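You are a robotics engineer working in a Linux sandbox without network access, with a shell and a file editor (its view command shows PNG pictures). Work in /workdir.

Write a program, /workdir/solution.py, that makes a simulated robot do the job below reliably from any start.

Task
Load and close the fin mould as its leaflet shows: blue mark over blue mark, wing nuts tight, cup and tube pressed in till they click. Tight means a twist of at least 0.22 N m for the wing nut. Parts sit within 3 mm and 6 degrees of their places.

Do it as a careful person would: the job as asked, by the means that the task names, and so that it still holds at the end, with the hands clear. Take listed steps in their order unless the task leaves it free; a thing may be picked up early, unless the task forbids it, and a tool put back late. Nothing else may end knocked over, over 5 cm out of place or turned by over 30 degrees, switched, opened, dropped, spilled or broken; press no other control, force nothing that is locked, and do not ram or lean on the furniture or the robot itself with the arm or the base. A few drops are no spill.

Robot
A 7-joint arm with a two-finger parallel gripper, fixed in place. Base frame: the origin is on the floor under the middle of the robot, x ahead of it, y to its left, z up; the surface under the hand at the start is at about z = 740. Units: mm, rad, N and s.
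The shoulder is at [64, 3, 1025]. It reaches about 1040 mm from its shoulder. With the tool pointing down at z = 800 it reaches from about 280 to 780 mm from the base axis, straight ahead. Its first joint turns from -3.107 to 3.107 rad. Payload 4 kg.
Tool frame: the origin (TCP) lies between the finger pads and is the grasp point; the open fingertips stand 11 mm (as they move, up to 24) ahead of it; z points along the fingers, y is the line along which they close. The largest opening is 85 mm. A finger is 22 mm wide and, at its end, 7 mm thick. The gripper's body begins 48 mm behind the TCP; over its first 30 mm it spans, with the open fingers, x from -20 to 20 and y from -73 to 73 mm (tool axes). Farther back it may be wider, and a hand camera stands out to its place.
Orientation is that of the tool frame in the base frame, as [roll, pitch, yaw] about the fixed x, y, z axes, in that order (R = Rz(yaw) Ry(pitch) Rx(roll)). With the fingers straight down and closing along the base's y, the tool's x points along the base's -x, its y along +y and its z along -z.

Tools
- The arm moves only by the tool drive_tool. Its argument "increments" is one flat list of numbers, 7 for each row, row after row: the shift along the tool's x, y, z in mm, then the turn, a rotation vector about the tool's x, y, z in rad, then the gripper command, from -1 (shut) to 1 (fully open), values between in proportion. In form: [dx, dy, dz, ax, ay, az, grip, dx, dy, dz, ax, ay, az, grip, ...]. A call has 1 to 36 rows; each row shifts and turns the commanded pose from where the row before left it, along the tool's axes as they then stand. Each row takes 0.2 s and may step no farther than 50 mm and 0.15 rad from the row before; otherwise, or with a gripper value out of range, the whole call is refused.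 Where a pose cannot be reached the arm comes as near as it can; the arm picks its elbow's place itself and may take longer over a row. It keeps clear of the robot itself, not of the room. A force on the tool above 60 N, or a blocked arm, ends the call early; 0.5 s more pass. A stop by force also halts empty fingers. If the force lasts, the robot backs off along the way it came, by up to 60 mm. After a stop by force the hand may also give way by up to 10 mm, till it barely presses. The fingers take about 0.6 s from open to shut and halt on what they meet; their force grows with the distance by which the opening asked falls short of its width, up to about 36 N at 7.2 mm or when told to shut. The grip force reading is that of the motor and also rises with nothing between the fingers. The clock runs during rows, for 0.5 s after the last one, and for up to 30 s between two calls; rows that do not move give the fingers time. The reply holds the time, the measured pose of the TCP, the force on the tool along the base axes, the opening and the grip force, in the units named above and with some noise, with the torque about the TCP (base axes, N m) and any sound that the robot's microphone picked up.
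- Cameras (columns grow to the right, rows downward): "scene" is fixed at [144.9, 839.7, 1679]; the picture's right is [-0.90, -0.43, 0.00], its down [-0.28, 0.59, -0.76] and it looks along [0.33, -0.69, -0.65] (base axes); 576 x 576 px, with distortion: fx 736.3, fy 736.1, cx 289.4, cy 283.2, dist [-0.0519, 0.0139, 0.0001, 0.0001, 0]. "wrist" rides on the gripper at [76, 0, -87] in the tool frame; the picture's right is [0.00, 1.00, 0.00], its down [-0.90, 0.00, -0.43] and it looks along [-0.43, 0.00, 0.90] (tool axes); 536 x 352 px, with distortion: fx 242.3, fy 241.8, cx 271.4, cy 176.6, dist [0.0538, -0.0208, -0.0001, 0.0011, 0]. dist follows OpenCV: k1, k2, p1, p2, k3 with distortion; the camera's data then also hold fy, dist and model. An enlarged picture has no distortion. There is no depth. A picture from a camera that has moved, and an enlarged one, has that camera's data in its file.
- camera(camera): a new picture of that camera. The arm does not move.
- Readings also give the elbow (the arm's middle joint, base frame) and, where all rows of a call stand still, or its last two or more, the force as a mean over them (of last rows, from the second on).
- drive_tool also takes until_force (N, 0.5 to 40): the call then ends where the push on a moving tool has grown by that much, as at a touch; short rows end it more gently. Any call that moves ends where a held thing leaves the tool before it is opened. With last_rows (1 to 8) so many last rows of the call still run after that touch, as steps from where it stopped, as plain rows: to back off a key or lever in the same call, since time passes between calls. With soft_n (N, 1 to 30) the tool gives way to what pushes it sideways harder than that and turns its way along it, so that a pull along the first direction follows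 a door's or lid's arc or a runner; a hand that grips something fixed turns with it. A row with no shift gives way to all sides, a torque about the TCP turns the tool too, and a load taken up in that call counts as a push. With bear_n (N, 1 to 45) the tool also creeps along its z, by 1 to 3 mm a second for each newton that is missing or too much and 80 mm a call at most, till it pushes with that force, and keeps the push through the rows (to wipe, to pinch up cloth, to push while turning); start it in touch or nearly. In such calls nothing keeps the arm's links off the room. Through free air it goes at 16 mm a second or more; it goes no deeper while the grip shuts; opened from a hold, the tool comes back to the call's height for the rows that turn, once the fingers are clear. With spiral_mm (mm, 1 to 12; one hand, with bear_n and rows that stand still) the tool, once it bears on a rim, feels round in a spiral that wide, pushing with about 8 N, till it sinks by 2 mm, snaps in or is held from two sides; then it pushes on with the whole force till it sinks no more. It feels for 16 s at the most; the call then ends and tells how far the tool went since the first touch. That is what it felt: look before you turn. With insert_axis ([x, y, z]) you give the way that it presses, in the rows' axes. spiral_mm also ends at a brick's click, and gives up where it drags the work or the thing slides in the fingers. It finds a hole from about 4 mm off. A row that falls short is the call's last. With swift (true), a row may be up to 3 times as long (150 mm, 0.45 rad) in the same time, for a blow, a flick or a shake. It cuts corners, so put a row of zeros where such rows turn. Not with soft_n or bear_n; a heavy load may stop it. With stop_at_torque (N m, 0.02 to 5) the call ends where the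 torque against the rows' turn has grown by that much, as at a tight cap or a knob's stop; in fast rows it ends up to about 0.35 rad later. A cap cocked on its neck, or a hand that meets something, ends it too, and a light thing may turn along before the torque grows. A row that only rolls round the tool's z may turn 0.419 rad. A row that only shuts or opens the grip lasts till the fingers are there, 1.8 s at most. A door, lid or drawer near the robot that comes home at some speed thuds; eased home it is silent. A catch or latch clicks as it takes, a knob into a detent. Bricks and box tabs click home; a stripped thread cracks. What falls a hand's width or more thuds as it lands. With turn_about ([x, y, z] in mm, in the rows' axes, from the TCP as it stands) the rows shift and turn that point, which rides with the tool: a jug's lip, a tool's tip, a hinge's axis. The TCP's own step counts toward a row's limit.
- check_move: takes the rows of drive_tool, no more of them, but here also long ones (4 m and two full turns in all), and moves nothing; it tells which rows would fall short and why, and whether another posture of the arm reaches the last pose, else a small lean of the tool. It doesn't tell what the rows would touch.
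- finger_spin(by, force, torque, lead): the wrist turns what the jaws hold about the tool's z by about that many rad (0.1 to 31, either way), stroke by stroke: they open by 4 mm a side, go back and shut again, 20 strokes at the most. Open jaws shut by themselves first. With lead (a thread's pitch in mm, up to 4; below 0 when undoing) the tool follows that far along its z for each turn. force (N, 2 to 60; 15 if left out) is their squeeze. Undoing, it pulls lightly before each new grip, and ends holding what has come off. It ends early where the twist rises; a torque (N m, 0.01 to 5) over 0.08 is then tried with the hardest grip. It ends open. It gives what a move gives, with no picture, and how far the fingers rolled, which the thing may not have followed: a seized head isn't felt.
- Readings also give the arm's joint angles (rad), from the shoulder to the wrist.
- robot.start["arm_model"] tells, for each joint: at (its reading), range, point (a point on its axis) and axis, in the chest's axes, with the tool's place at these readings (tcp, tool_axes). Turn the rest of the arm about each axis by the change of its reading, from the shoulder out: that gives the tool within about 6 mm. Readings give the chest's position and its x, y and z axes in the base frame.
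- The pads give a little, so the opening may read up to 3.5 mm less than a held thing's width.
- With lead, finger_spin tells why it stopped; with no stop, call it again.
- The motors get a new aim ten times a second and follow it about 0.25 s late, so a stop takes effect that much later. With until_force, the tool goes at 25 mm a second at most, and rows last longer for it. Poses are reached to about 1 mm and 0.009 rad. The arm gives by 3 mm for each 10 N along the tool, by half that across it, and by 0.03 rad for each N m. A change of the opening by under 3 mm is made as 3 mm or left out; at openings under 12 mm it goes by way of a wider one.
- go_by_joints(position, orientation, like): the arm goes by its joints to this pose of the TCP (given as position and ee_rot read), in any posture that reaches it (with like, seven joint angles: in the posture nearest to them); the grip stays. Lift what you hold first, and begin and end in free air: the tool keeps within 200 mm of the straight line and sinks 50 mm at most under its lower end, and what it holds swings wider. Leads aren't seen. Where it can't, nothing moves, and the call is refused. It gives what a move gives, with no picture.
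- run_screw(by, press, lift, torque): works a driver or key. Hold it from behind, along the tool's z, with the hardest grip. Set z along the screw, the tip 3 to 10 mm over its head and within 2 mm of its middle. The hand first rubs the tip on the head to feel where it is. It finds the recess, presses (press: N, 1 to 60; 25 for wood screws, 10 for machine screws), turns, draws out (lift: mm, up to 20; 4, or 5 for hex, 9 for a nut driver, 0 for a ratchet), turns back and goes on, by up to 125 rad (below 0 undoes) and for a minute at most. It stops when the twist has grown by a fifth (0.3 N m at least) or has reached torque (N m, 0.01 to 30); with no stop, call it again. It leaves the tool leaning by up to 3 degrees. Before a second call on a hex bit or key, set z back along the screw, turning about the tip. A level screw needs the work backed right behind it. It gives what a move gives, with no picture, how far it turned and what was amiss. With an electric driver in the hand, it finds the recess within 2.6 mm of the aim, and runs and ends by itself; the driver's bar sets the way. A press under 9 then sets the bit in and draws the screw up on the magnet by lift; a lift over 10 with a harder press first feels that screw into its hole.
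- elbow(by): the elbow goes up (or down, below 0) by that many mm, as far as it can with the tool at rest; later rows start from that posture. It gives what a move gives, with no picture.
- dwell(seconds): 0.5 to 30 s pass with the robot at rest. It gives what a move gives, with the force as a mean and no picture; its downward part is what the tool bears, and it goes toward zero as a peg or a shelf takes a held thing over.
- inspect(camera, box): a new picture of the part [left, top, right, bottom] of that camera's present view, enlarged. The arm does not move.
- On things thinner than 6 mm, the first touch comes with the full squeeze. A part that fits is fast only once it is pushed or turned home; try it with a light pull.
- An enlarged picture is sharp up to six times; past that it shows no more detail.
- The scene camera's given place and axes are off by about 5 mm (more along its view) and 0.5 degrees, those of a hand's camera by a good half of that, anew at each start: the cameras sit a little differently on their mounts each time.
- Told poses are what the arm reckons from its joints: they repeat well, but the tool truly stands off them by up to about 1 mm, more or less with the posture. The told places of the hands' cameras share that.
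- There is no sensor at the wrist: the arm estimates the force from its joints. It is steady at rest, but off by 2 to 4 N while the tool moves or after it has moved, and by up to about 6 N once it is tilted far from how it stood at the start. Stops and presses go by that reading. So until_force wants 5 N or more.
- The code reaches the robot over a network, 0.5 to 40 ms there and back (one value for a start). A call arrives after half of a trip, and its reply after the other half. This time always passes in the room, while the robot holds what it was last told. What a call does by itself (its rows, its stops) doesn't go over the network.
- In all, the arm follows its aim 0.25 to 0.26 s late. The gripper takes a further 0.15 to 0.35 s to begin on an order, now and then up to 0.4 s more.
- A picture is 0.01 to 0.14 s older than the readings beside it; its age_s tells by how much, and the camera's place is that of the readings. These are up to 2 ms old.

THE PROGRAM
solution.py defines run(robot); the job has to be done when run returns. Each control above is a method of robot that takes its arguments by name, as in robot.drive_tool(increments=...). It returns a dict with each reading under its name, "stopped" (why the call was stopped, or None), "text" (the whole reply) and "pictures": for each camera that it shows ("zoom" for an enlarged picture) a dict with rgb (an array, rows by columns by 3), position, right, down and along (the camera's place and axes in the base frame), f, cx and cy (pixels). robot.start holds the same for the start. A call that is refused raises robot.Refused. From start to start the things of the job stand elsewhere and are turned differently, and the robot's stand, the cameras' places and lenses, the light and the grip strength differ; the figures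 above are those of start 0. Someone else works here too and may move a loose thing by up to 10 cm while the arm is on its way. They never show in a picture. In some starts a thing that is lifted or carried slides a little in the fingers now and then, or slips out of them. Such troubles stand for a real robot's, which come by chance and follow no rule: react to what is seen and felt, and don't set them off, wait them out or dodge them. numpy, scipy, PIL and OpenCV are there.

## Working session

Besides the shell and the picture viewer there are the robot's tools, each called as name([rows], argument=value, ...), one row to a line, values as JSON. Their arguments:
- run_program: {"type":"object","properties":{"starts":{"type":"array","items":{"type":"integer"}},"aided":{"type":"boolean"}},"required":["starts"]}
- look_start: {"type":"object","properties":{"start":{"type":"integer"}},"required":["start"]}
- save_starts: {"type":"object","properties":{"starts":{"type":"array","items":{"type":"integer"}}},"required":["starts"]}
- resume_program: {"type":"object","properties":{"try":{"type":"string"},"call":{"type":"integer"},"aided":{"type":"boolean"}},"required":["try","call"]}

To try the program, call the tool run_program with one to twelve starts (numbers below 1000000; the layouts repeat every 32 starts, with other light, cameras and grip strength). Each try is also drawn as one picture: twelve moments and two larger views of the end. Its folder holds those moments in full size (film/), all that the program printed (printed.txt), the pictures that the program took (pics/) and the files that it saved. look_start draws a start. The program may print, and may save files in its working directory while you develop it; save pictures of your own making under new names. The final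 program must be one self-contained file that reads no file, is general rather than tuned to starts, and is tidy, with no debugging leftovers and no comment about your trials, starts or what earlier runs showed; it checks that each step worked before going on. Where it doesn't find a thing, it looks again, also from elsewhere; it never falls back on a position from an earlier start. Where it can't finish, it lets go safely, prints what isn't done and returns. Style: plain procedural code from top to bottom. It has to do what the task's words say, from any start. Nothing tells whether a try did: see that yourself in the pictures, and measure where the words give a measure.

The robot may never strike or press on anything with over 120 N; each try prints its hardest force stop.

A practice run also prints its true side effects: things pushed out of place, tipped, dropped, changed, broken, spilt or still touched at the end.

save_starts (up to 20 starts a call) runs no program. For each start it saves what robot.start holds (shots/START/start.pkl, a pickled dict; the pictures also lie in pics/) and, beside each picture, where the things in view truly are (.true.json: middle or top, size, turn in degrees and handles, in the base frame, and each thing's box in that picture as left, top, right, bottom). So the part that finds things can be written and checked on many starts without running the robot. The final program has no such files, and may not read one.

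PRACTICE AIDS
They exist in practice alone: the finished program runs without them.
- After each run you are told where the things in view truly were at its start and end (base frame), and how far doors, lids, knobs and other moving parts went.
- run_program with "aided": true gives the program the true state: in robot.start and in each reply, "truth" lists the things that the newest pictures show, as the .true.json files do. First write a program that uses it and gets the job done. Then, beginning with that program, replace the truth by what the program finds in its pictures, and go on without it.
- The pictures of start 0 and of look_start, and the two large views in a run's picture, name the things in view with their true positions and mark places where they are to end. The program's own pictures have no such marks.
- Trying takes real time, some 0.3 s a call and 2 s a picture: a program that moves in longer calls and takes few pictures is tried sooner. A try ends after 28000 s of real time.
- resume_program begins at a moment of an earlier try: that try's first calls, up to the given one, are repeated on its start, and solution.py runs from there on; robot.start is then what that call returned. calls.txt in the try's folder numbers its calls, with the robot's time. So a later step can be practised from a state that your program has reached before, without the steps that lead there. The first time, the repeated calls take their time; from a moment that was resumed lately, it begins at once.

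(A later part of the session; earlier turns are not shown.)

```bash
cd /workdir && sed -n 1,680p solution.py
```

```text
"""Load and close the fin mould: dowels, bushes, core, top, wing nuts, cup, tube.

Lengths are in mm, angles in rad. A pose is a 4 x 4 matrix in the base frame.
A part's own frame has its origin under its foot and z upward as it sits in the mould.
"""
from functools import lru_cache
from itertools import product

import cv2
import numpy as np
from scipy.spatial import ConvexHull
from scipy.spatial.transform import Rotation

BENCH = 740.0
UP = np.array([0.0, 0.0, 1.0])


class Bag:
    """A plain record."""

    def __init__(self, **fields):
        vars(self).update(fields)


class Trouble(Exception):
    """A step did not work; it may be tried again."""


arm = Bag()      # the robot, its last reading, the grip command and what it holds
lens = Bag()     # the correction of the hand camera's mount, focal length and colour cast
world = Bag()    # the mould, the parts that sit in it and the loose things


# ---------------------------------------------------------------- geometry

def pose(place=(0, 0, 0), turn=(0, 0, 0)):
    T = np.eye(4)
    T[:3, :3] = cv2.Rodrigues(np.array(turn, float))[0]
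    T[:3, 3] = place
    return T


def spin(angle):
    return pose(turn=(0, 0, angle))


def lean(angle):
    return pose(turn=(0, angle, 0))


def about(point, T):
    """The motion T, made about the given point."""
    return pose(point) @ T @ pose(-np.asarray(point, float))


def apply(T, points):
    """Points moved by one pose, or by each of a stack of poses."""
    points = np.asarray(points, float)
    moved = points @ np.swapaxes(T[..., :3, :3], -1, -2)
    return moved + (T[..., None, :3, 3] if points.ndim > 1 else T[..., :3, 3])


def inv(T):
    return np.linalg.inv(T)


def turn_of(T):
    return Rotation.from_matrix(T[:3, :3]).as_rotvec()


def bearing(v):
    return np.arctan2(v[..., 1], v[..., 0])


def wrap(angle):
    return (angle + np.pi) % (2 * np.pi) - np.pi


def norm(v):
    return np.linalg.norm(v, axis=-1)


def unit(v):
    return v / np.maximum(norm(v), 1e-9)[..., None]


def round_about(count):
    return np.arange(count) * 2 * np.pi / count


def circle(radius, z, x=0.0, y=0.0):
    a = round_about(32)
    return np.stack([x + radius * np.cos(a), y + radius * np.sin(a), np.full(32, float(z))], 1)


def lathe(*profile, x=0.0, y=0.0):
    return np.vstack([circle(radius, z, x, y) for radius, z in profile])


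def block(xs, ys, zs):
    return np.array(list(product(xs, ys, zs)), float)


def level(outline, z):
    return np.array([(x, y, z) for x, y in outline], float)


def rectangle(xs, ys, z):
    return level([(xs[i], ys[j]) for i, j in ((0, 0), (1, 0), (1, 1), (0, 1))], z)


def along(corners, spacing):
    """Evenly spaced points on a closed polygon, and its direction at each."""
    sides = np.roll(corners, -1, 0) - corners
    ends = np.cumsum(norm(sides))
    count = max(20, int(ends[-1] / spacing))
    s = (np.arange(count) + 0.5) * ends[-1] / count
    i = np.searchsorted(ends, s)
    way = unit(sides[i])
    return corners[i] + sides[i] - way * (ends[i] - s)[:, None], way


# ---------------------------------------------------------------- shapes

def shape(solids, marks=(), spacing=2.0):
    """A thing as convex solids and closed lines on their faces."""
    corners = np.vstack(solids)
    planes = [np.unique(ConvexHull(solid).equations.round(4), axis=0) for solid in solids]
    middle = (corners.min(0) + corners.max(0)) / 2
    return Bag(solids=solids, marks=[along(mark, spacing) for mark in marks], planes=planes,
               spacing=spacing, corners=corners, middle=middle, radius=norm(corners - middle).max())


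DOWEL_HOLES = [(-90, 36), (90, 36)]
STUDS = [(-94, -8), (94, -8)]
PINS = [(-47, 12), (-47, -14)]
CUP_HOLE = (-50, -8)
VENT = (52, 13)
FACE, FLOOR, LID = 34.0, 25.5, 52.0    # over the bench: the base's face, its cavity, the top's face
BLUE_MARK = (-60, -30), (-52, -41)
FIN = [(-18, 28.9), (108.5, 26.5), (114, 17.8), (104.2, 2.2), (78.8, -13.8), (37.5, -26), (-18, -29)]
WING = [(7, 2.5), (15.6, 7), (21.1, 14.8), (19.6, 21.2), (14.8, 21.5), (7, 11)]
PLATE, FLANGE = ((-109.8, 109.8), (-54.8, 54.8)), ((-122, 122), (-73, 73))
HANDLE = (-23.5, 29.2), (-9, 9)


def stud_solids(foot):
    return [lathe((4, foot), (4, 59), (3.03, 60), x=x, y=y) for x, y in STUDS]


def pin_solids(foot):
    return [lathe((3, foot), (3, 36), (1.56, 39.4), x=x, y=y) for x, y in PINS]


def cavity_walls():
    """The base above the cavity's floor, as the piece beyond each side of the cavity."""
    plate = rectangle(*PLATE, 0)[:, :2].astype(np.float32)
    rim = np.array(FIN) + np.mean(PINS, 0)
    walls = []
    for a, b in zip(rim, np.roll(rim, -1, 0)):
        way = 300 * unit(b - a)
        beyond = np.float32([a - way, b + way, b + way + way[::-1] * (-1, 1), a - way + way[::-1] * (-1, 1)])
        outline = cv2.intersectConvexConvex(plate, beyond)[1][:, 0]
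        walls.append(np.vstack([level(outline, FLOOR - 1), level(outline, FACE)]))
    return walls


def top_marks(z):
    return ([rectangle(*PLATE, z), rectangle(*BLUE_MARK, z)]
            + [circle(5.1, z - 0.4, *CUP_HOLE), circle(4.1, z - 0.4, *VENT)]
            + [circle(5.15, z - 1.1, x, y) for x, y in DOWEL_HOLES + STUDS])


SHAPES = {
    'base': shape(
        [block(*FLANGE, (0, 12)), block(*PLATE, (12, FACE))] + stud_solids(FACE) + pin_solids(FACE),
        [rectangle(*FLANGE, 12), rectangle(*PLATE, FACE), rectangle(*BLUE_MARK, FACE)]
        + [circle(5.2, FACE - 0.8, x, y) for x, y in DOWEL_HOLES]
        + [circle(3.03, 60, x, y) for x, y in STUDS] + [circle(1.56, 39.4, x, y) for x, y in PINS], spacing=5),
    'hollow': shape(
        [block(*FLANGE, (0, 12)), block(*PLATE, (12, FLOOR))] + cavity_walls() + stud_solids(FACE) + pin_solids(FLOOR)),
    'closed': shape(
        [block(*FLANGE, (0, 12)), block(*PLATE, (12, LID)), block(*HANDLE, (LID, LID + 30))] + stud_solids(LID),
        [rectangle(*FLANGE, 12)] + top_marks(LID), spacing=5),
    'top': shape([block(*PLATE, (0, 18)), block(*HANDLE, (18, 48))], top_marks(18), spacing=5),
    'core': shape(
        [np.vstack([level(FIN, 0), level(FIN, 17)])],
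        [circle(7.5, z, 0, y) for y in (-13, 13) for z in (0.9, 16.1)], spacing=4),
    'dowel': shape(
        [lathe((3.55, 0), (5, 4), (5, 32), (3.55, 36))], [circle(3.55, 0), circle(3.55, 36)], spacing=2.5),
    'bush': shape(
        [lathe((6.95, 0.4), (6.95, 16.6))], [circle(r, z) for r in (4.15, 6.5) for z in (0, 17)]),
    'nut': shape(
        [lathe((11.5, 0), (11.5, 2.6)), lathe((7.5, 2.6), (7.5, 10.8))]
        + [np.array([(side * x, y, z) for x, z in WING for y in (-1.5, 1.5)]) for side in (-1, 1)],
        [circle(4.8, 11), circle(7.1, 11), circle(4.8, 0)]),
    'cup': shape(
        [lathe((15.2, 8), (16, 8.8), (16, 39.7), (15.7, 40)), lathe((4.4, 0), (4.85, 0.5), (4.85, 8))],
        [circle(13.7, 40), circle(3, 0)]),
    'tube': shape(
        [lathe((6.5, 8), (6.5, 49.5), (6, 50)), lathe((3.4, 0), (3.85, 0.5), (3.85, 8))],
        [circle(3.95, 50)], spacing=2.5),
    'block': shape(
        [block((-98, 98), (-24, 24), (0, 18))], [circle(5.5, 17.5, x) for x in (-73, -28, 74)], spacing=5),
}


def tip(width):
    """How far the fingertips stand ahead of the TCP at this opening."""
    return np.sqrt(57.15 ** 2 - (width / 2 - 5.5) ** 2) - 32.5


def hand_boxes(width):
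    """The hand in the tool frame as boxes: fingers first, then its body, camera and wrist."""
    y, z = width / 2, tip(width)
    finger = [((-11, 11), (y, y + 7), (z - 38, z)),
              ((-8, 8), (y + 7, y + 14.5), (z - 38, z - 2)),
              ((-14, 14), (y + 7, y + 23), (z - 38, z - 22)),
              ((-19, 19), (min(y, 12), y + 32), (z - 65, z - 38))]
    other = [(xs, (-ys[1], -ys[0]), zs) for xs, ys, zs in finger]
    wide = max(y + 32, 64)
    return finger + other + [
        ((-20, 20), (-wide, wide), (-85, -48)), ((-38, 38), (-45, 45), (-140, -72)),
        ((-46, 46), (-46, 46), (-360, -140)), ((63, 101), (-14, 14), (-118, -81)),
        ((40, 90), (-48, 48), (-170, -135)), ((-66, -38), (-20, 20), (-150, -95))]


# ---------------------------------------------------------------- pictures and fitting

OPPONENT = np.array([[0.33, 0.33, 0.33], [1.9, -1.9, 0], [0.95, 0.95, -1.9]], np.float32)


def make_view(picture, tool, width, held=()):
    """A picture with its camera, and with the fingers and held thing that hide parts of it."""
    fingers = shape([block(*box) + block(*[(-1, 1)] * 3) for box in hand_boxes(width)[:9]])
    return Bag(rgb=picture['rgb'], told=tool @ lens.nominal, f=picture['f'],
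               centre=np.array([picture['cx'], picture['cy']]), size=np.array(picture['rgb'].shape[1::-1]),
               screens=[(fingers, tool), *held], masks={})


@lru_cache(14)
def tones(view):
    """Brightness as a share of the light round about, and two colour differences as shares of brightness."""
    image = cv2.GaussianBlur(cv2.transform(view.rgb.astype(np.float32), OPPONENT), (0, 0), 1.0)
    light = image[..., 0]
    return image / np.dstack([cv2.blur(light, (61, 61)) + 20, light + 25, light + 25])


def camera_of(view):
    return view.told @ lens.mount


def project(view, points):
    seen = apply(inv(camera_of(view)), points)
    return view.centre + view.f * lens.scale * seen[..., :2] / np.maximum(seen[..., 2:], 1)


def cast(view, pixels, z):
    """Where the rays through these pixels meet the level z."""
    C = camera_of(view)
    flat = (np.asarray(pixels, float) - view.centre) / (view.f * lens.scale)
    rays = flat @ C[:3, :2].T + C[:3, 2]
    return C[:3, 3] + rays * (z - C[2, 3]) / rays[..., 2:]


def within(view, pixels, border=3):
    return ((pixels > border) & (pixels < view.size - 1 - border)).all(-1)


def pixels_per_mm(view, point):
    return view.f / max(apply(inv(view.told), point)[2], 50)


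def sample(image, pixels):
    return cv2.remap(image, pixels.astype(np.float32), None, cv2.INTER_LINEAR, borderMode=cv2.BORDER_REPLICATE)


def hidden(eye, points, screens):
    """Which points lie behind or inside any solid of the screens."""
    gone = np.zeros(len(points), bool)
    for form, T in screens:
        back = inv(T)
        start, ends = apply(back, eye), apply(back, points)
        for planes in form.planes:
            a = planes[:, :3] @ start + planes[:, 3] + 0.15
            b = ends @ planes[:, :3].T + planes[:, 3] + 0.15
            crossing = a / np.where(a == b, 1e-9, a - b)
            enter = np.where(a > b, crossing, 0).max(1)
            leave = np.where(a < b, crossing, 2).min(1)
            gone |= (enter < leave) & (norm(ends - start) * (1 - enter) > 2.5)
    return gone


def edges(form, T, view, screens=()):
    """Points on the edges that a shape at T shows in the view, and the edges' normals there."""
    eye = camera_of(view)[:3, 3]
    lines = list(form.marks)
    for solid in form.solids:
        hull = cv2.convexHull(project(view, apply(T, solid)).astype(np.float32), returnPoints=False)
        lines.append(along(solid[hull.ravel()], form.spacing))
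    points = apply(T, np.vstack([line[0] for line in lines]))
    ways = np.vstack([line[1] for line in lines]) @ T[:3, :3].T
    pixels = project(view, points)
    normals = unit(project(view, points + 0.1 * ways) - pixels)[:, ::-1] * (1, -1)
    shown = within(view, pixels)
    shown[shown] = ~hidden(eye, points[shown], [(form, T), *view.screens, *screens])
    return points[shown], normals[shown]


@lru_cache(24)
def edge_field(view, blur):
    """Strength (0 to 1) and doubled direction of the colour edges, seen at this scale in pixels."""
    smooth = cv2.GaussianBlur(tones(view), (0, 0), blur) if blur > 1 else tones(view)
    right, down = (cv2.Sobel(smooth, -1, *order, ksize=1, scale=blur / 2) for order in ((1, 0), (0, 1)))
    xx, yy, xy = (np.einsum('ijk,ijk->ij', a, b) for a, b in ((right, right), (down, down), (right, down)))
    return np.dstack([xx - yy, 2 * xy]) / (xx + yy + 0.025 ** 2)[..., None]


def agreement(form, T, views, shifts, blur, screens=()):
    """How well the pictures show the shape's edges (about 0 to 1), for each shift of T."""
    total, count = np.zeros(len(shifts)), 0
    for view in views:
        points, normals = edges(form, T, view, screens)
        if len(points):
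            field = edge_field(view, max(1.0, round(2 * blur * pixels_per_mm(view, points[0])) / 2))
            doubled = np.stack([normals[:, 0] ** 2 - normals[:, 1] ** 2, 2 * normals.prod(1)], 1)
            total += np.einsum('spc,pc->s', sample(field, project(view, points + shifts[:, None])), doubled)
            count += len(points)
    return total / (count + 10)


def quality(form, T, views, screens=()):
    return agreement(form, T, views, np.zeros((1, 3)), 0.35, screens)[0]


def slide_search(form, guesses, views, reach, step, screens=()):
    """Each guess, slid sideways to where it agrees best with the pictures; the best come first."""
    line = np.arange(-reach, reach + step / 2, step)
    shifts = block(line, line, [0])
    found = []
    for T in guesses:
        scores = agreement(form, T, views, shifts, 0.6 * step, screens) - 0.004 * norm(shifts)
        found.append((scores.max(), pose(shifts[scores.argmax()]) @ T))
    return [T for _, T in sorted(found, key=lambda item: -item[0])]


def snap(view, points, normals, window):
    """Offset in pixels from each point to the nearest strong edge along its normal, and a weight."""
    reach = max(window * pixels_per_mm(view, points[0]), 2.0)
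    steps = np.linspace(-reach, reach, 2 * int(min(reach, 12) * 2) + 1)
    lines = project(view, points)[:, None] + steps[None, :, None] * normals[:, None]
    half = normals[:, None] * max(0.75, reach / 12)
    slope = norm(sample(tones(view), lines + half) - sample(tones(view), lines - half))
    peaks = (slope[:, 1:-1] >= slope[:, :-2]) & (slope[:, 1:-1] > slope[:, 2:])
    best = (peaks * np.sqrt(slope[:, 1:-1]) * np.exp(-(steps[1:-1] / reach) ** 2)).argmax(1)
    rows = np.arange(len(points))
    a, b, c = (slope[rows, best + k] for k in range(3))
    offset = steps[best + 1] + (steps[1] - steps[0]) * (a - c) / np.minimum(2 * (a - 2 * b + c), -1e-6)
    return offset, peaks[rows, best] * b ** 2 / (b ** 2 + 0.06 ** 2)


def refine(form, T, views, leeway, windows=(2, 1.2, 0.7, 0.5), screens=(), axes=np.eye(3), calibrate=False):
    """Fit the pose T of a shape to the pictures.

    leeway tells how far it may be off along and about the axes.
    With calibrate, the camera's mount and focal length are fitted too.
    """
    pivot = pose(apply(T, form.middle))
    pivot[:3, :3] = np.transpose(axes)
    leeway = np.array([*leeway, *([4, 4, 4, 0.01, 0.01, 0.01, 0.01] if calibrate else [])]) + 1e-6
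    mount, scale = lens.mount, lens.scale

    def motion(x):
        if calibrate:
            lens.mount, lens.scale = mount @ pose(x[6:9], x[9:12]), scale * (1 + x[12])
        return pivot @ pose(x[:3], x[3:6]) @ inv(pivot)

    x = np.zeros(len(leeway))
    for window in windows:
        M = motion(x)
        pairs = []
        for view in views:
< truncated lines 383-390 >
        def misses(x):
            M = motion(x)
            return np.concatenate([((project(view, apply(M, points)) - goal) * normals).sum(1)
                                   for view, points, normals, goal, _ in pairs])

        weight = np.concatenate([pair[4] for pair in pairs])
        miss = misses(x)
        slopes = np.stack([misses(x + nudge) - miss for nudge in np.diag(leeway * 1e-3)], 1) * 1e3
        step = np.zeros(len(x))
        for _ in range(5):
            trust = weight / (1 + ((miss + slopes @ step) / (0.4 * window)) ** 2) / 0.6 ** 2
            step = -np.linalg.solve(slopes.T * trust @ slopes + np.eye(len(x)), slopes.T @ (trust * miss) + x / leeway)
        x = x + step * leeway
    return motion(x) @ T


# ---------------------------------------------------------------- what stands where

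MAP_CORNER, MAP_SIZE = np.array([50, -750]), np.array([1100, 1500])


def mould_kind():
    return 'closed' if any(step.kind == 'top' for step in world.done) else 'base'


def seated():
    """The parts that sit in the mould, each as (shape, pose)."""
    return [(SHAPES[step.kind], world.mould @ step.seat) for step in world.done if step.kind != 'top']


def scenery(skip=None):
    """Everything known but the one thing to skip, each as (shape, pose)."""
    body = SHAPES['closed' if mould_kind() == 'closed' else 'hollow']
    mould = [] if world.mould is None else [(body, world.mould), *seated()]
    return world.leaflet + mould + world.obstacles + [(SHAPES[t.kind], t.T) for t in world.loose if t is not skip]


def around(T, form, skip=None):
    """The known things near enough to hide a part of this one, but for the leaflet, which is known only roughly."""
    middle = apply(T, form.middle)
    return [(other, at) for other, at in scenery(skip)[len(world.leaflet):]
            if norm(apply(at, other.middle) - middle) < other.radius + form.radius + 40]


def height_map(things):
    """The height of the highest thing over each square millimetre of the bench."""
    heights = np.full(MAP_SIZE, BENCH, np.float32)
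    for form, T in things:
        for solid, planes in zip(form.solids, form.planes):
            corners = apply(T, solid)
            outline = cv2.convexHull((corners[:, :2] - MAP_CORNER).round().astype(np.int32))[:, 0]
            low = np.clip(outline.min(0), 0, MAP_SIZE - 1)
            inside = np.zeros(np.clip(outline.max(0) + 1, low + 1, MAP_SIZE) - low, np.uint8)
            cv2.fillConvexPoly(inside, np.ascontiguousarray((outline - low)[:, ::-1], np.int32), 1)
            cells = np.argwhere(inside) + low
            roofs = planes @ inv(T)
            roofs = roofs[roofs[:, 2] > 0.2]
            z = -((cells + MAP_CORNER) @ roofs[:, :2].T + roofs[:, 3]) / roofs[:, 2]
            z = np.clip(z.min(1), corners[:, 2].min(), corners[:, 2].max())
            heights[tuple(cells.T)] = np.maximum(heights[tuple(cells.T)], z)
    return heights


def widened(heights, margin):
    return cv2.dilate(heights, cv2.getStructuringElement(cv2.MORPH_ELLIPSE, (2 * margin + 1,) * 2))


def height_at(heights, points):
    cells = np.clip((points[..., :2] - MAP_CORNER + 0.5).astype(int), 0, MAP_SIZE - 1)
    return heights[cells[..., 0], cells[..., 1]]


def headroom(heights, poses, points):
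    """For each pose, how far the points that ride on it could sink before they meet something."""
    batches = (apply(some, points) for some in np.array_split(poses, len(poses) * len(points) // 100000 + 1))
    return np.concatenate([(placed[..., 2] - height_at(heights, placed)).min(-1) for placed in batches])


# ---------------------------------------------------------------- finding things

def turns(count, tilt=np.eye(4), full=2 * np.pi):
    return [spin(full * i / count) @ tilt for i in range(count)]


def flips(*angles):
    return [spin(angle + half) for angle in angles for half in (0, np.pi)]


def tipped(count, *tilts, full=2 * np.pi):
    return [way for tilt in tilts for way in turns(count, lean(tilt), full)]


def propped(*angles):
    """The ways of a flat part that rests with one side on something."""
    tilts = [pose(turn=side * np.array(turn)) for side in (-1, 1)
             for turn in ((0.15, 0, 0), (0.35, 0, 0), (0, 0.1, 0), (0, 0.22, 0))]
    return [flip @ tilt for flip in flips(*angles) for tilt in tilts]


def looks(count, colour, areas, anchor, least, *rests):
    """count: how many the job has. colour, areas (square mm), anchor: the patch that gives one away, and where on
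    it that lies. least: the quality that a true fit has. rests: groups of ways that it rests, the usual one first.
    """
    return Bag(count=count, colour=colour, areas=areas, anchor=anchor, least=least, rests=rests)


SQUARE = (-0.05, 0, 0.05)
NUT_ON_SIDE = pose(turn=(2.06, 0, 0))
LOOKS = {
    'base': looks(1, 'blue', (150, 800), (-45, -46.5, FACE), 0.55, flips(*SQUARE)),
    'closed': looks(1, 'blue', (150, 800), (-45, -46.5, LID), 0.55, flips(*SQUARE)),
    'top': looks(1, 'blue', (150, 800), (-45, -46.5, 18), 0.58, flips(*SQUARE), propped(*SQUARE)),
    'core': looks(1, 'green', (3000, 9000), (37, 5, 17), 0.58, flips(*np.linspace(-0.25, 0, 6)),
                  propped(-0.2, -0.12, -0.04)),
    'cup': looks(1, 'red', (400, 2200), (0, 0, 22), 0.6, tipped(24, 1.35, 1.57, 1.8, 0.65), turns(1),
                 tipped(1, np.pi), tipped(16, 1, 2.4)),
    'tube': looks(1, 'grey', (40, 1100), (0, 0, 38), 0.5, turns(1), tipped(36, np.pi / 2),
                  tipped(18, 0.3, 0.65, 1.1, 2.05)),
    'nut': looks(2, 'grey', (90, 1000), (0, 0, 7), 0.42, turns(12, full=np.pi), turns(24, NUT_ON_SIDE),
                 tipped(18, 0.82) + tipped(9, np.pi, full=np.pi),
                 [way @ pose(turn=(tilt, 0, 0)) for way in tipped(16, 0, -0.5, 0.5) for tilt in (0.5, 1.1, 1.6, 2.6)]),
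    'bush': looks(2, 'brass', (25, 420), (0, 0, 15), 0.52, turns(1), tipped(12, np.pi / 2, full=np.pi),
                  tipped(12, 0.7)),
    'dowel': looks(2, 'grey', (14, 420), (0, 0, 35), 0.44, turns(1), tipped(18, np.pi / 2, full=np.pi),
                   tipped(14, 0.5, 1.1)),
}


WOOD = np.array([165, 144, 112])    # the bench's colour in neutral light


def balance_colours(views):
    """Take the camera's colour cast from the middle of the bench, which is mostly bare wood."""
    spots = block(np.arange(400, 720, 8), np.arange(-260, 500, 8), [BENCH])
    seen = [sample(view.rgb, project(view, spots)[None])[0][within(view, project(view, spots))] for view in views]
    logs = np.log((np.vstack(seen) + 8.0) / (WOOD + 8))
    tints = logs - logs.mean(1, keepdims=True)
    tint = np.median(tints, 0)
    for share in (0.6, 0.5, 0.4):
        tint = np.median(tints[norm(tints - tint) <= np.quantile(norm(tints - tint), share)], 0)
    lens.gains = np.exp(tint.max() - tint).astype(np.float32)


def colour_mask(view, colour):
    if not view.masks:
        smooth = cv2.GaussianBlur(view.rgb.astype(np.float32), (0, 0), 0.8)
        logs = np.log(np.minimum((smooth + 8) * lens.gains, 263))
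        a, b = logs[..., 0] - logs[..., 1], logs[..., 1] - logs[..., 2]
        ground = cv2.medianBlur(np.clip(128 + 100 * (a + b), 0, 255).astype(np.uint8), 81) / 100 - 1.28
        pale = (abs(a) < 0.1) & (abs(b) < 0.14)
        glaring = logs[..., 1] > np.log(255)
        view.masks.update(
            blue=(a < -0.3) & (b < -0.33), green=np.where(glaring, (a < -0.015) & (b > 0.04), (a < -0.07) & (b > 0.13)),
            red=(a > 0.62) & (b < a - 0.45), brass=(b > 0.42) & (b > a + 0.3) & (b > 2.4 * a),
            pale=pale, grey=pale & (abs(a + b - ground) > 0.11), wood=(abs(a - 0.13) < 0.06) & (abs(b - 0.25) < 0.1),
            cool=(a < 0.02) & (b < 0.45))
    return cv2.morphologyEx(view.masks[colour].astype(np.uint8), cv2.MORPH_OPEN, np.ones((2, 2), np.uint8))


def shares_of(colour, spots, views):
    """For each picture that shows all the spots, the share of them that have this colour."""
    return [sample(colour_mask(view, colour), project(view, spots)[None]).mean()
            for view in views if within(view, project(view, spots)).all()]


def patches(views, colour, smallest, largest):
    """Patches of a colour on the bench; those seen most steeply come first."""
    found = []
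    for view in views:
        for contour in cv2.findContours(colour_mask(view, colour), cv2.RETR_EXTERNAL, cv2.CHAIN_APPROX_NONE)[0]:
            outline = cast(view, contour[:, 0], BENCH)
            moments = cv2.moments(cv2.convexHull(outline[:, :2].astype(np.float32)))
            if smallest < moments['m00'] < largest:
                place = np.array([moments['m10'] / moments['m00'], moments['m01'] / moments['m00'], BENCH])
                found.append(Bag(view=view, outline=outline, place=place, pixel=project(view, place),
                                 way=np.arctan2(2 * moments['mu11'], moments['mu20'] - moments['mu02']) / 2))
    return sorted(found, key=lambda patch: norm(patch.place - patch.view.told[:3, 3]))


def filling(kind, T, views):
    """How much more of its colour the pictures show inside the thing's outline than just outside."""
    shares = []
    for view in views:
        pixels = project(view, apply(T, SHAPES[kind].corners))
        if within(view, pixels).all():
            outline = along(cv2.convexHull(pixels.astype(np.float32))[:, 0], 2)[0]
            rings = outline.mean(0) + np.multiply.outer((0.3, 0.6, 1.6), outline - outline.mean(0))
            shares.append(sample(colour_mask(view, LOOKS[kind].colour), rings).mean(1) @ (0.5, 0.5, -1))
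    return np.mean(shares or [0])


def find_leaflet(views):
    """The leaflet, as a wedge that leans back from the first long sharp border of its white."""
    points = np.zeros((0, 3))
    for patch in patches(views, 'pale', 1200, np.inf):
        sharp = norm(sample(edge_field(patch.view, 1.5), project(patch.view, patch.outline)[None])[0]) > 0.6
        points = np.vstack([points, patch.outline[sharp]])
    points = points[(points[:, 0] > 550) & (abs(points[:, 1] - 50) < 400)]
    lines = []
    for angle in np.arange(-0.6, 0.6, 0.015):
        local = apply(spin(-angle), points)
        for offset in np.unique(local[:, 0] // 4) * 4:
            run = np.unique(local[abs(local[:, 0] - offset) < 4, 1] // 5) * 5
            run = max(np.split(run, np.flatnonzero(np.diff(run) > 25) + 1), key=len)
            if len(run) >= 16:
                lines.append(Bag(length=len(run), angle=angle, offset=offset, ends=run[[0, -1]] + (0, 5)))
    if not lines:
        return []
    longest = max(lines, key=lambda line: line.length)
    lines = [line for line in lines if line.angle == longest.angle and line.length > 0.6 * longest.length]
    front = min(line.offset for line in lines)
    ends = max((line for line in lines if line.offset < front + 14), key=lambda line: line.length).ends
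    T, sides = spin(longest.angle) @ pose((front, 0, BENCH)), []
    for end, side in zip(ends, (-1, 1)):
        beyond = apply(T, block(np.arange(0, 21, 4), end + side * np.arange(10, 31, 4), [0]))
        bare = max(shares_of('wood', beyond, views), default=0) > 0.9
        sides.append(end + side * (5 if bare else max(14, 430 - np.ptp(ends))))
    return [(shape([np.array([(x, y, z) for x, z in ((0, 0), (0, 8), (130, 270), (200, 0)) for y in sides])]), T)]


def rested(form, turn, floor):
    """The shape, turned so, with its lowest point on that floor."""
    return pose((0, 0, floor - apply(turn, form.corners)[:, 2].min())) @ turn


def upright(T):
    return T[2, 2] > 0.999


def best_fit(kind, guesses, views, reach, step, screens=(), slack=0.0):
    """The best of the guesses, fitted to the pictures, and its quality."""
    form = SHAPES[kind]
    middle = apply(guesses[0], form.middle)
    views = [v for v in views if within(v, project(v, middle), -0.5 * form.radius * pixels_per_mm(v, middle))]
    corners = apply(guesses[0], form.corners)
    views.sort(key=lambda view: norm(middle - view.told[:3, 3]) - 500 * within(view, project(view, corners)).mean())
    pair = views[:1] + [view for view in views if norm(view.told[:3, 3] - views[0].told[:3, 3]) > 20][:1]
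    fits = []
    for T in slide_search(form, guesses, pair, reach, step, screens)[:6 if kind == 'cup' else 3]:
        plumb = upright(T) and not (kind in ('core', 'top') and slack > 2)
        leeway = (3, 3, slack, 0, 0, 0.1) if plumb else (3, 3, 2 + slack, 0.1, 0.1, 0.1)
        windows = (6, 4, 2, 1.2, 0.8) if form.radius > 50 else (2.5, 1.5, 1, 0.6)
        T = refine(form, T, views, leeway, windows, screens)
        sunk = max(0, BENCH - 2 - apply(T, form.corners)[:, 2].min()) if world.first_views or not upright(T) else 0
        fits.append((quality(form, T, views, screens) - 0.05 * sunk, T))
    return max(fits, key=lambda fit: fit[0])


def covered(patch, flat_too):
    """Whether a known thing explains the patch. Large flat ones may be left out, since parts can lie on them."""
    things = [(Bag(planes=[planes for solid, planes in zip(form.solids, form.planes)
                           if flat_too or np.ptp(solid, axis=0).max() < 60]), T) for form, T in scenery()]
    return hidden(camera_of(patch.view)[:3, 3], patch.place[None], things + world.leaflet)[0]


def floors_under(patch, heights, height):
    """The levels on which a thing may rest whose point, so high over them, shows in the patch."""
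    levels = BENCH + np.array([0, 12, 17.5, FLOOR, FACE, LID])[:, None]
    spots = cast(patch.view, patch.pixel, levels + height)
    near = height_at(heights, spots[:, None] + block((-4, 4), (-4, 4), [0]))
    return {BENCH, *levels[(abs(near - levels) < 2).any(1), 0]}


def search(kind, views, ways, floor=None, slack=0.0):
    """(quality, pose, patch) of all that may be such a thing on that floor, or else on whatever is under it."""
    sort, form = LOOKS[kind], SHAPES[kind]
    anchor = sort.anchor if upright(ways[0]) or form.radius > 50 else form.middle
    reach, step = (21, 3) if form.radius > 50 else (7.5, 1.5)
    heights = height_map(scenery())
    found, tried = [], []
    for patch in patches(views, sort.colour, *sort.areas):
        if covered(patch, floor == BENCH):
            continue
        rests = [rested(form, spin(patch.way) @ way, 0) for way in ways]
        for level in [floor] if floor else floors_under(patch, heights, apply(rests[0], anchor)[2]):
            points = [apply(T, anchor) for T in rests]
            spots = [cast(patch.view, patch.pixel, level + point[2]) for point in points]
            if spots[0][0] > 260 and all(norm(spots[0] - other) > 5 for other in tried):
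                tried.append(spots[0])
                guesses = [pose(spot - point) @ T for spot, point, T in zip(spots, points, rests)]
                found.append((*best_fit(kind, guesses, views, reach, step, around(guesses[0], form), slack), patch))
    return [fit for fit in found if fit[0] > 0.25]


# ---------------------------------------------------------------- moving the arm

DOWN = pose(turn=(np.pi, 0, 0))
STILL = [0.0] * 6
```

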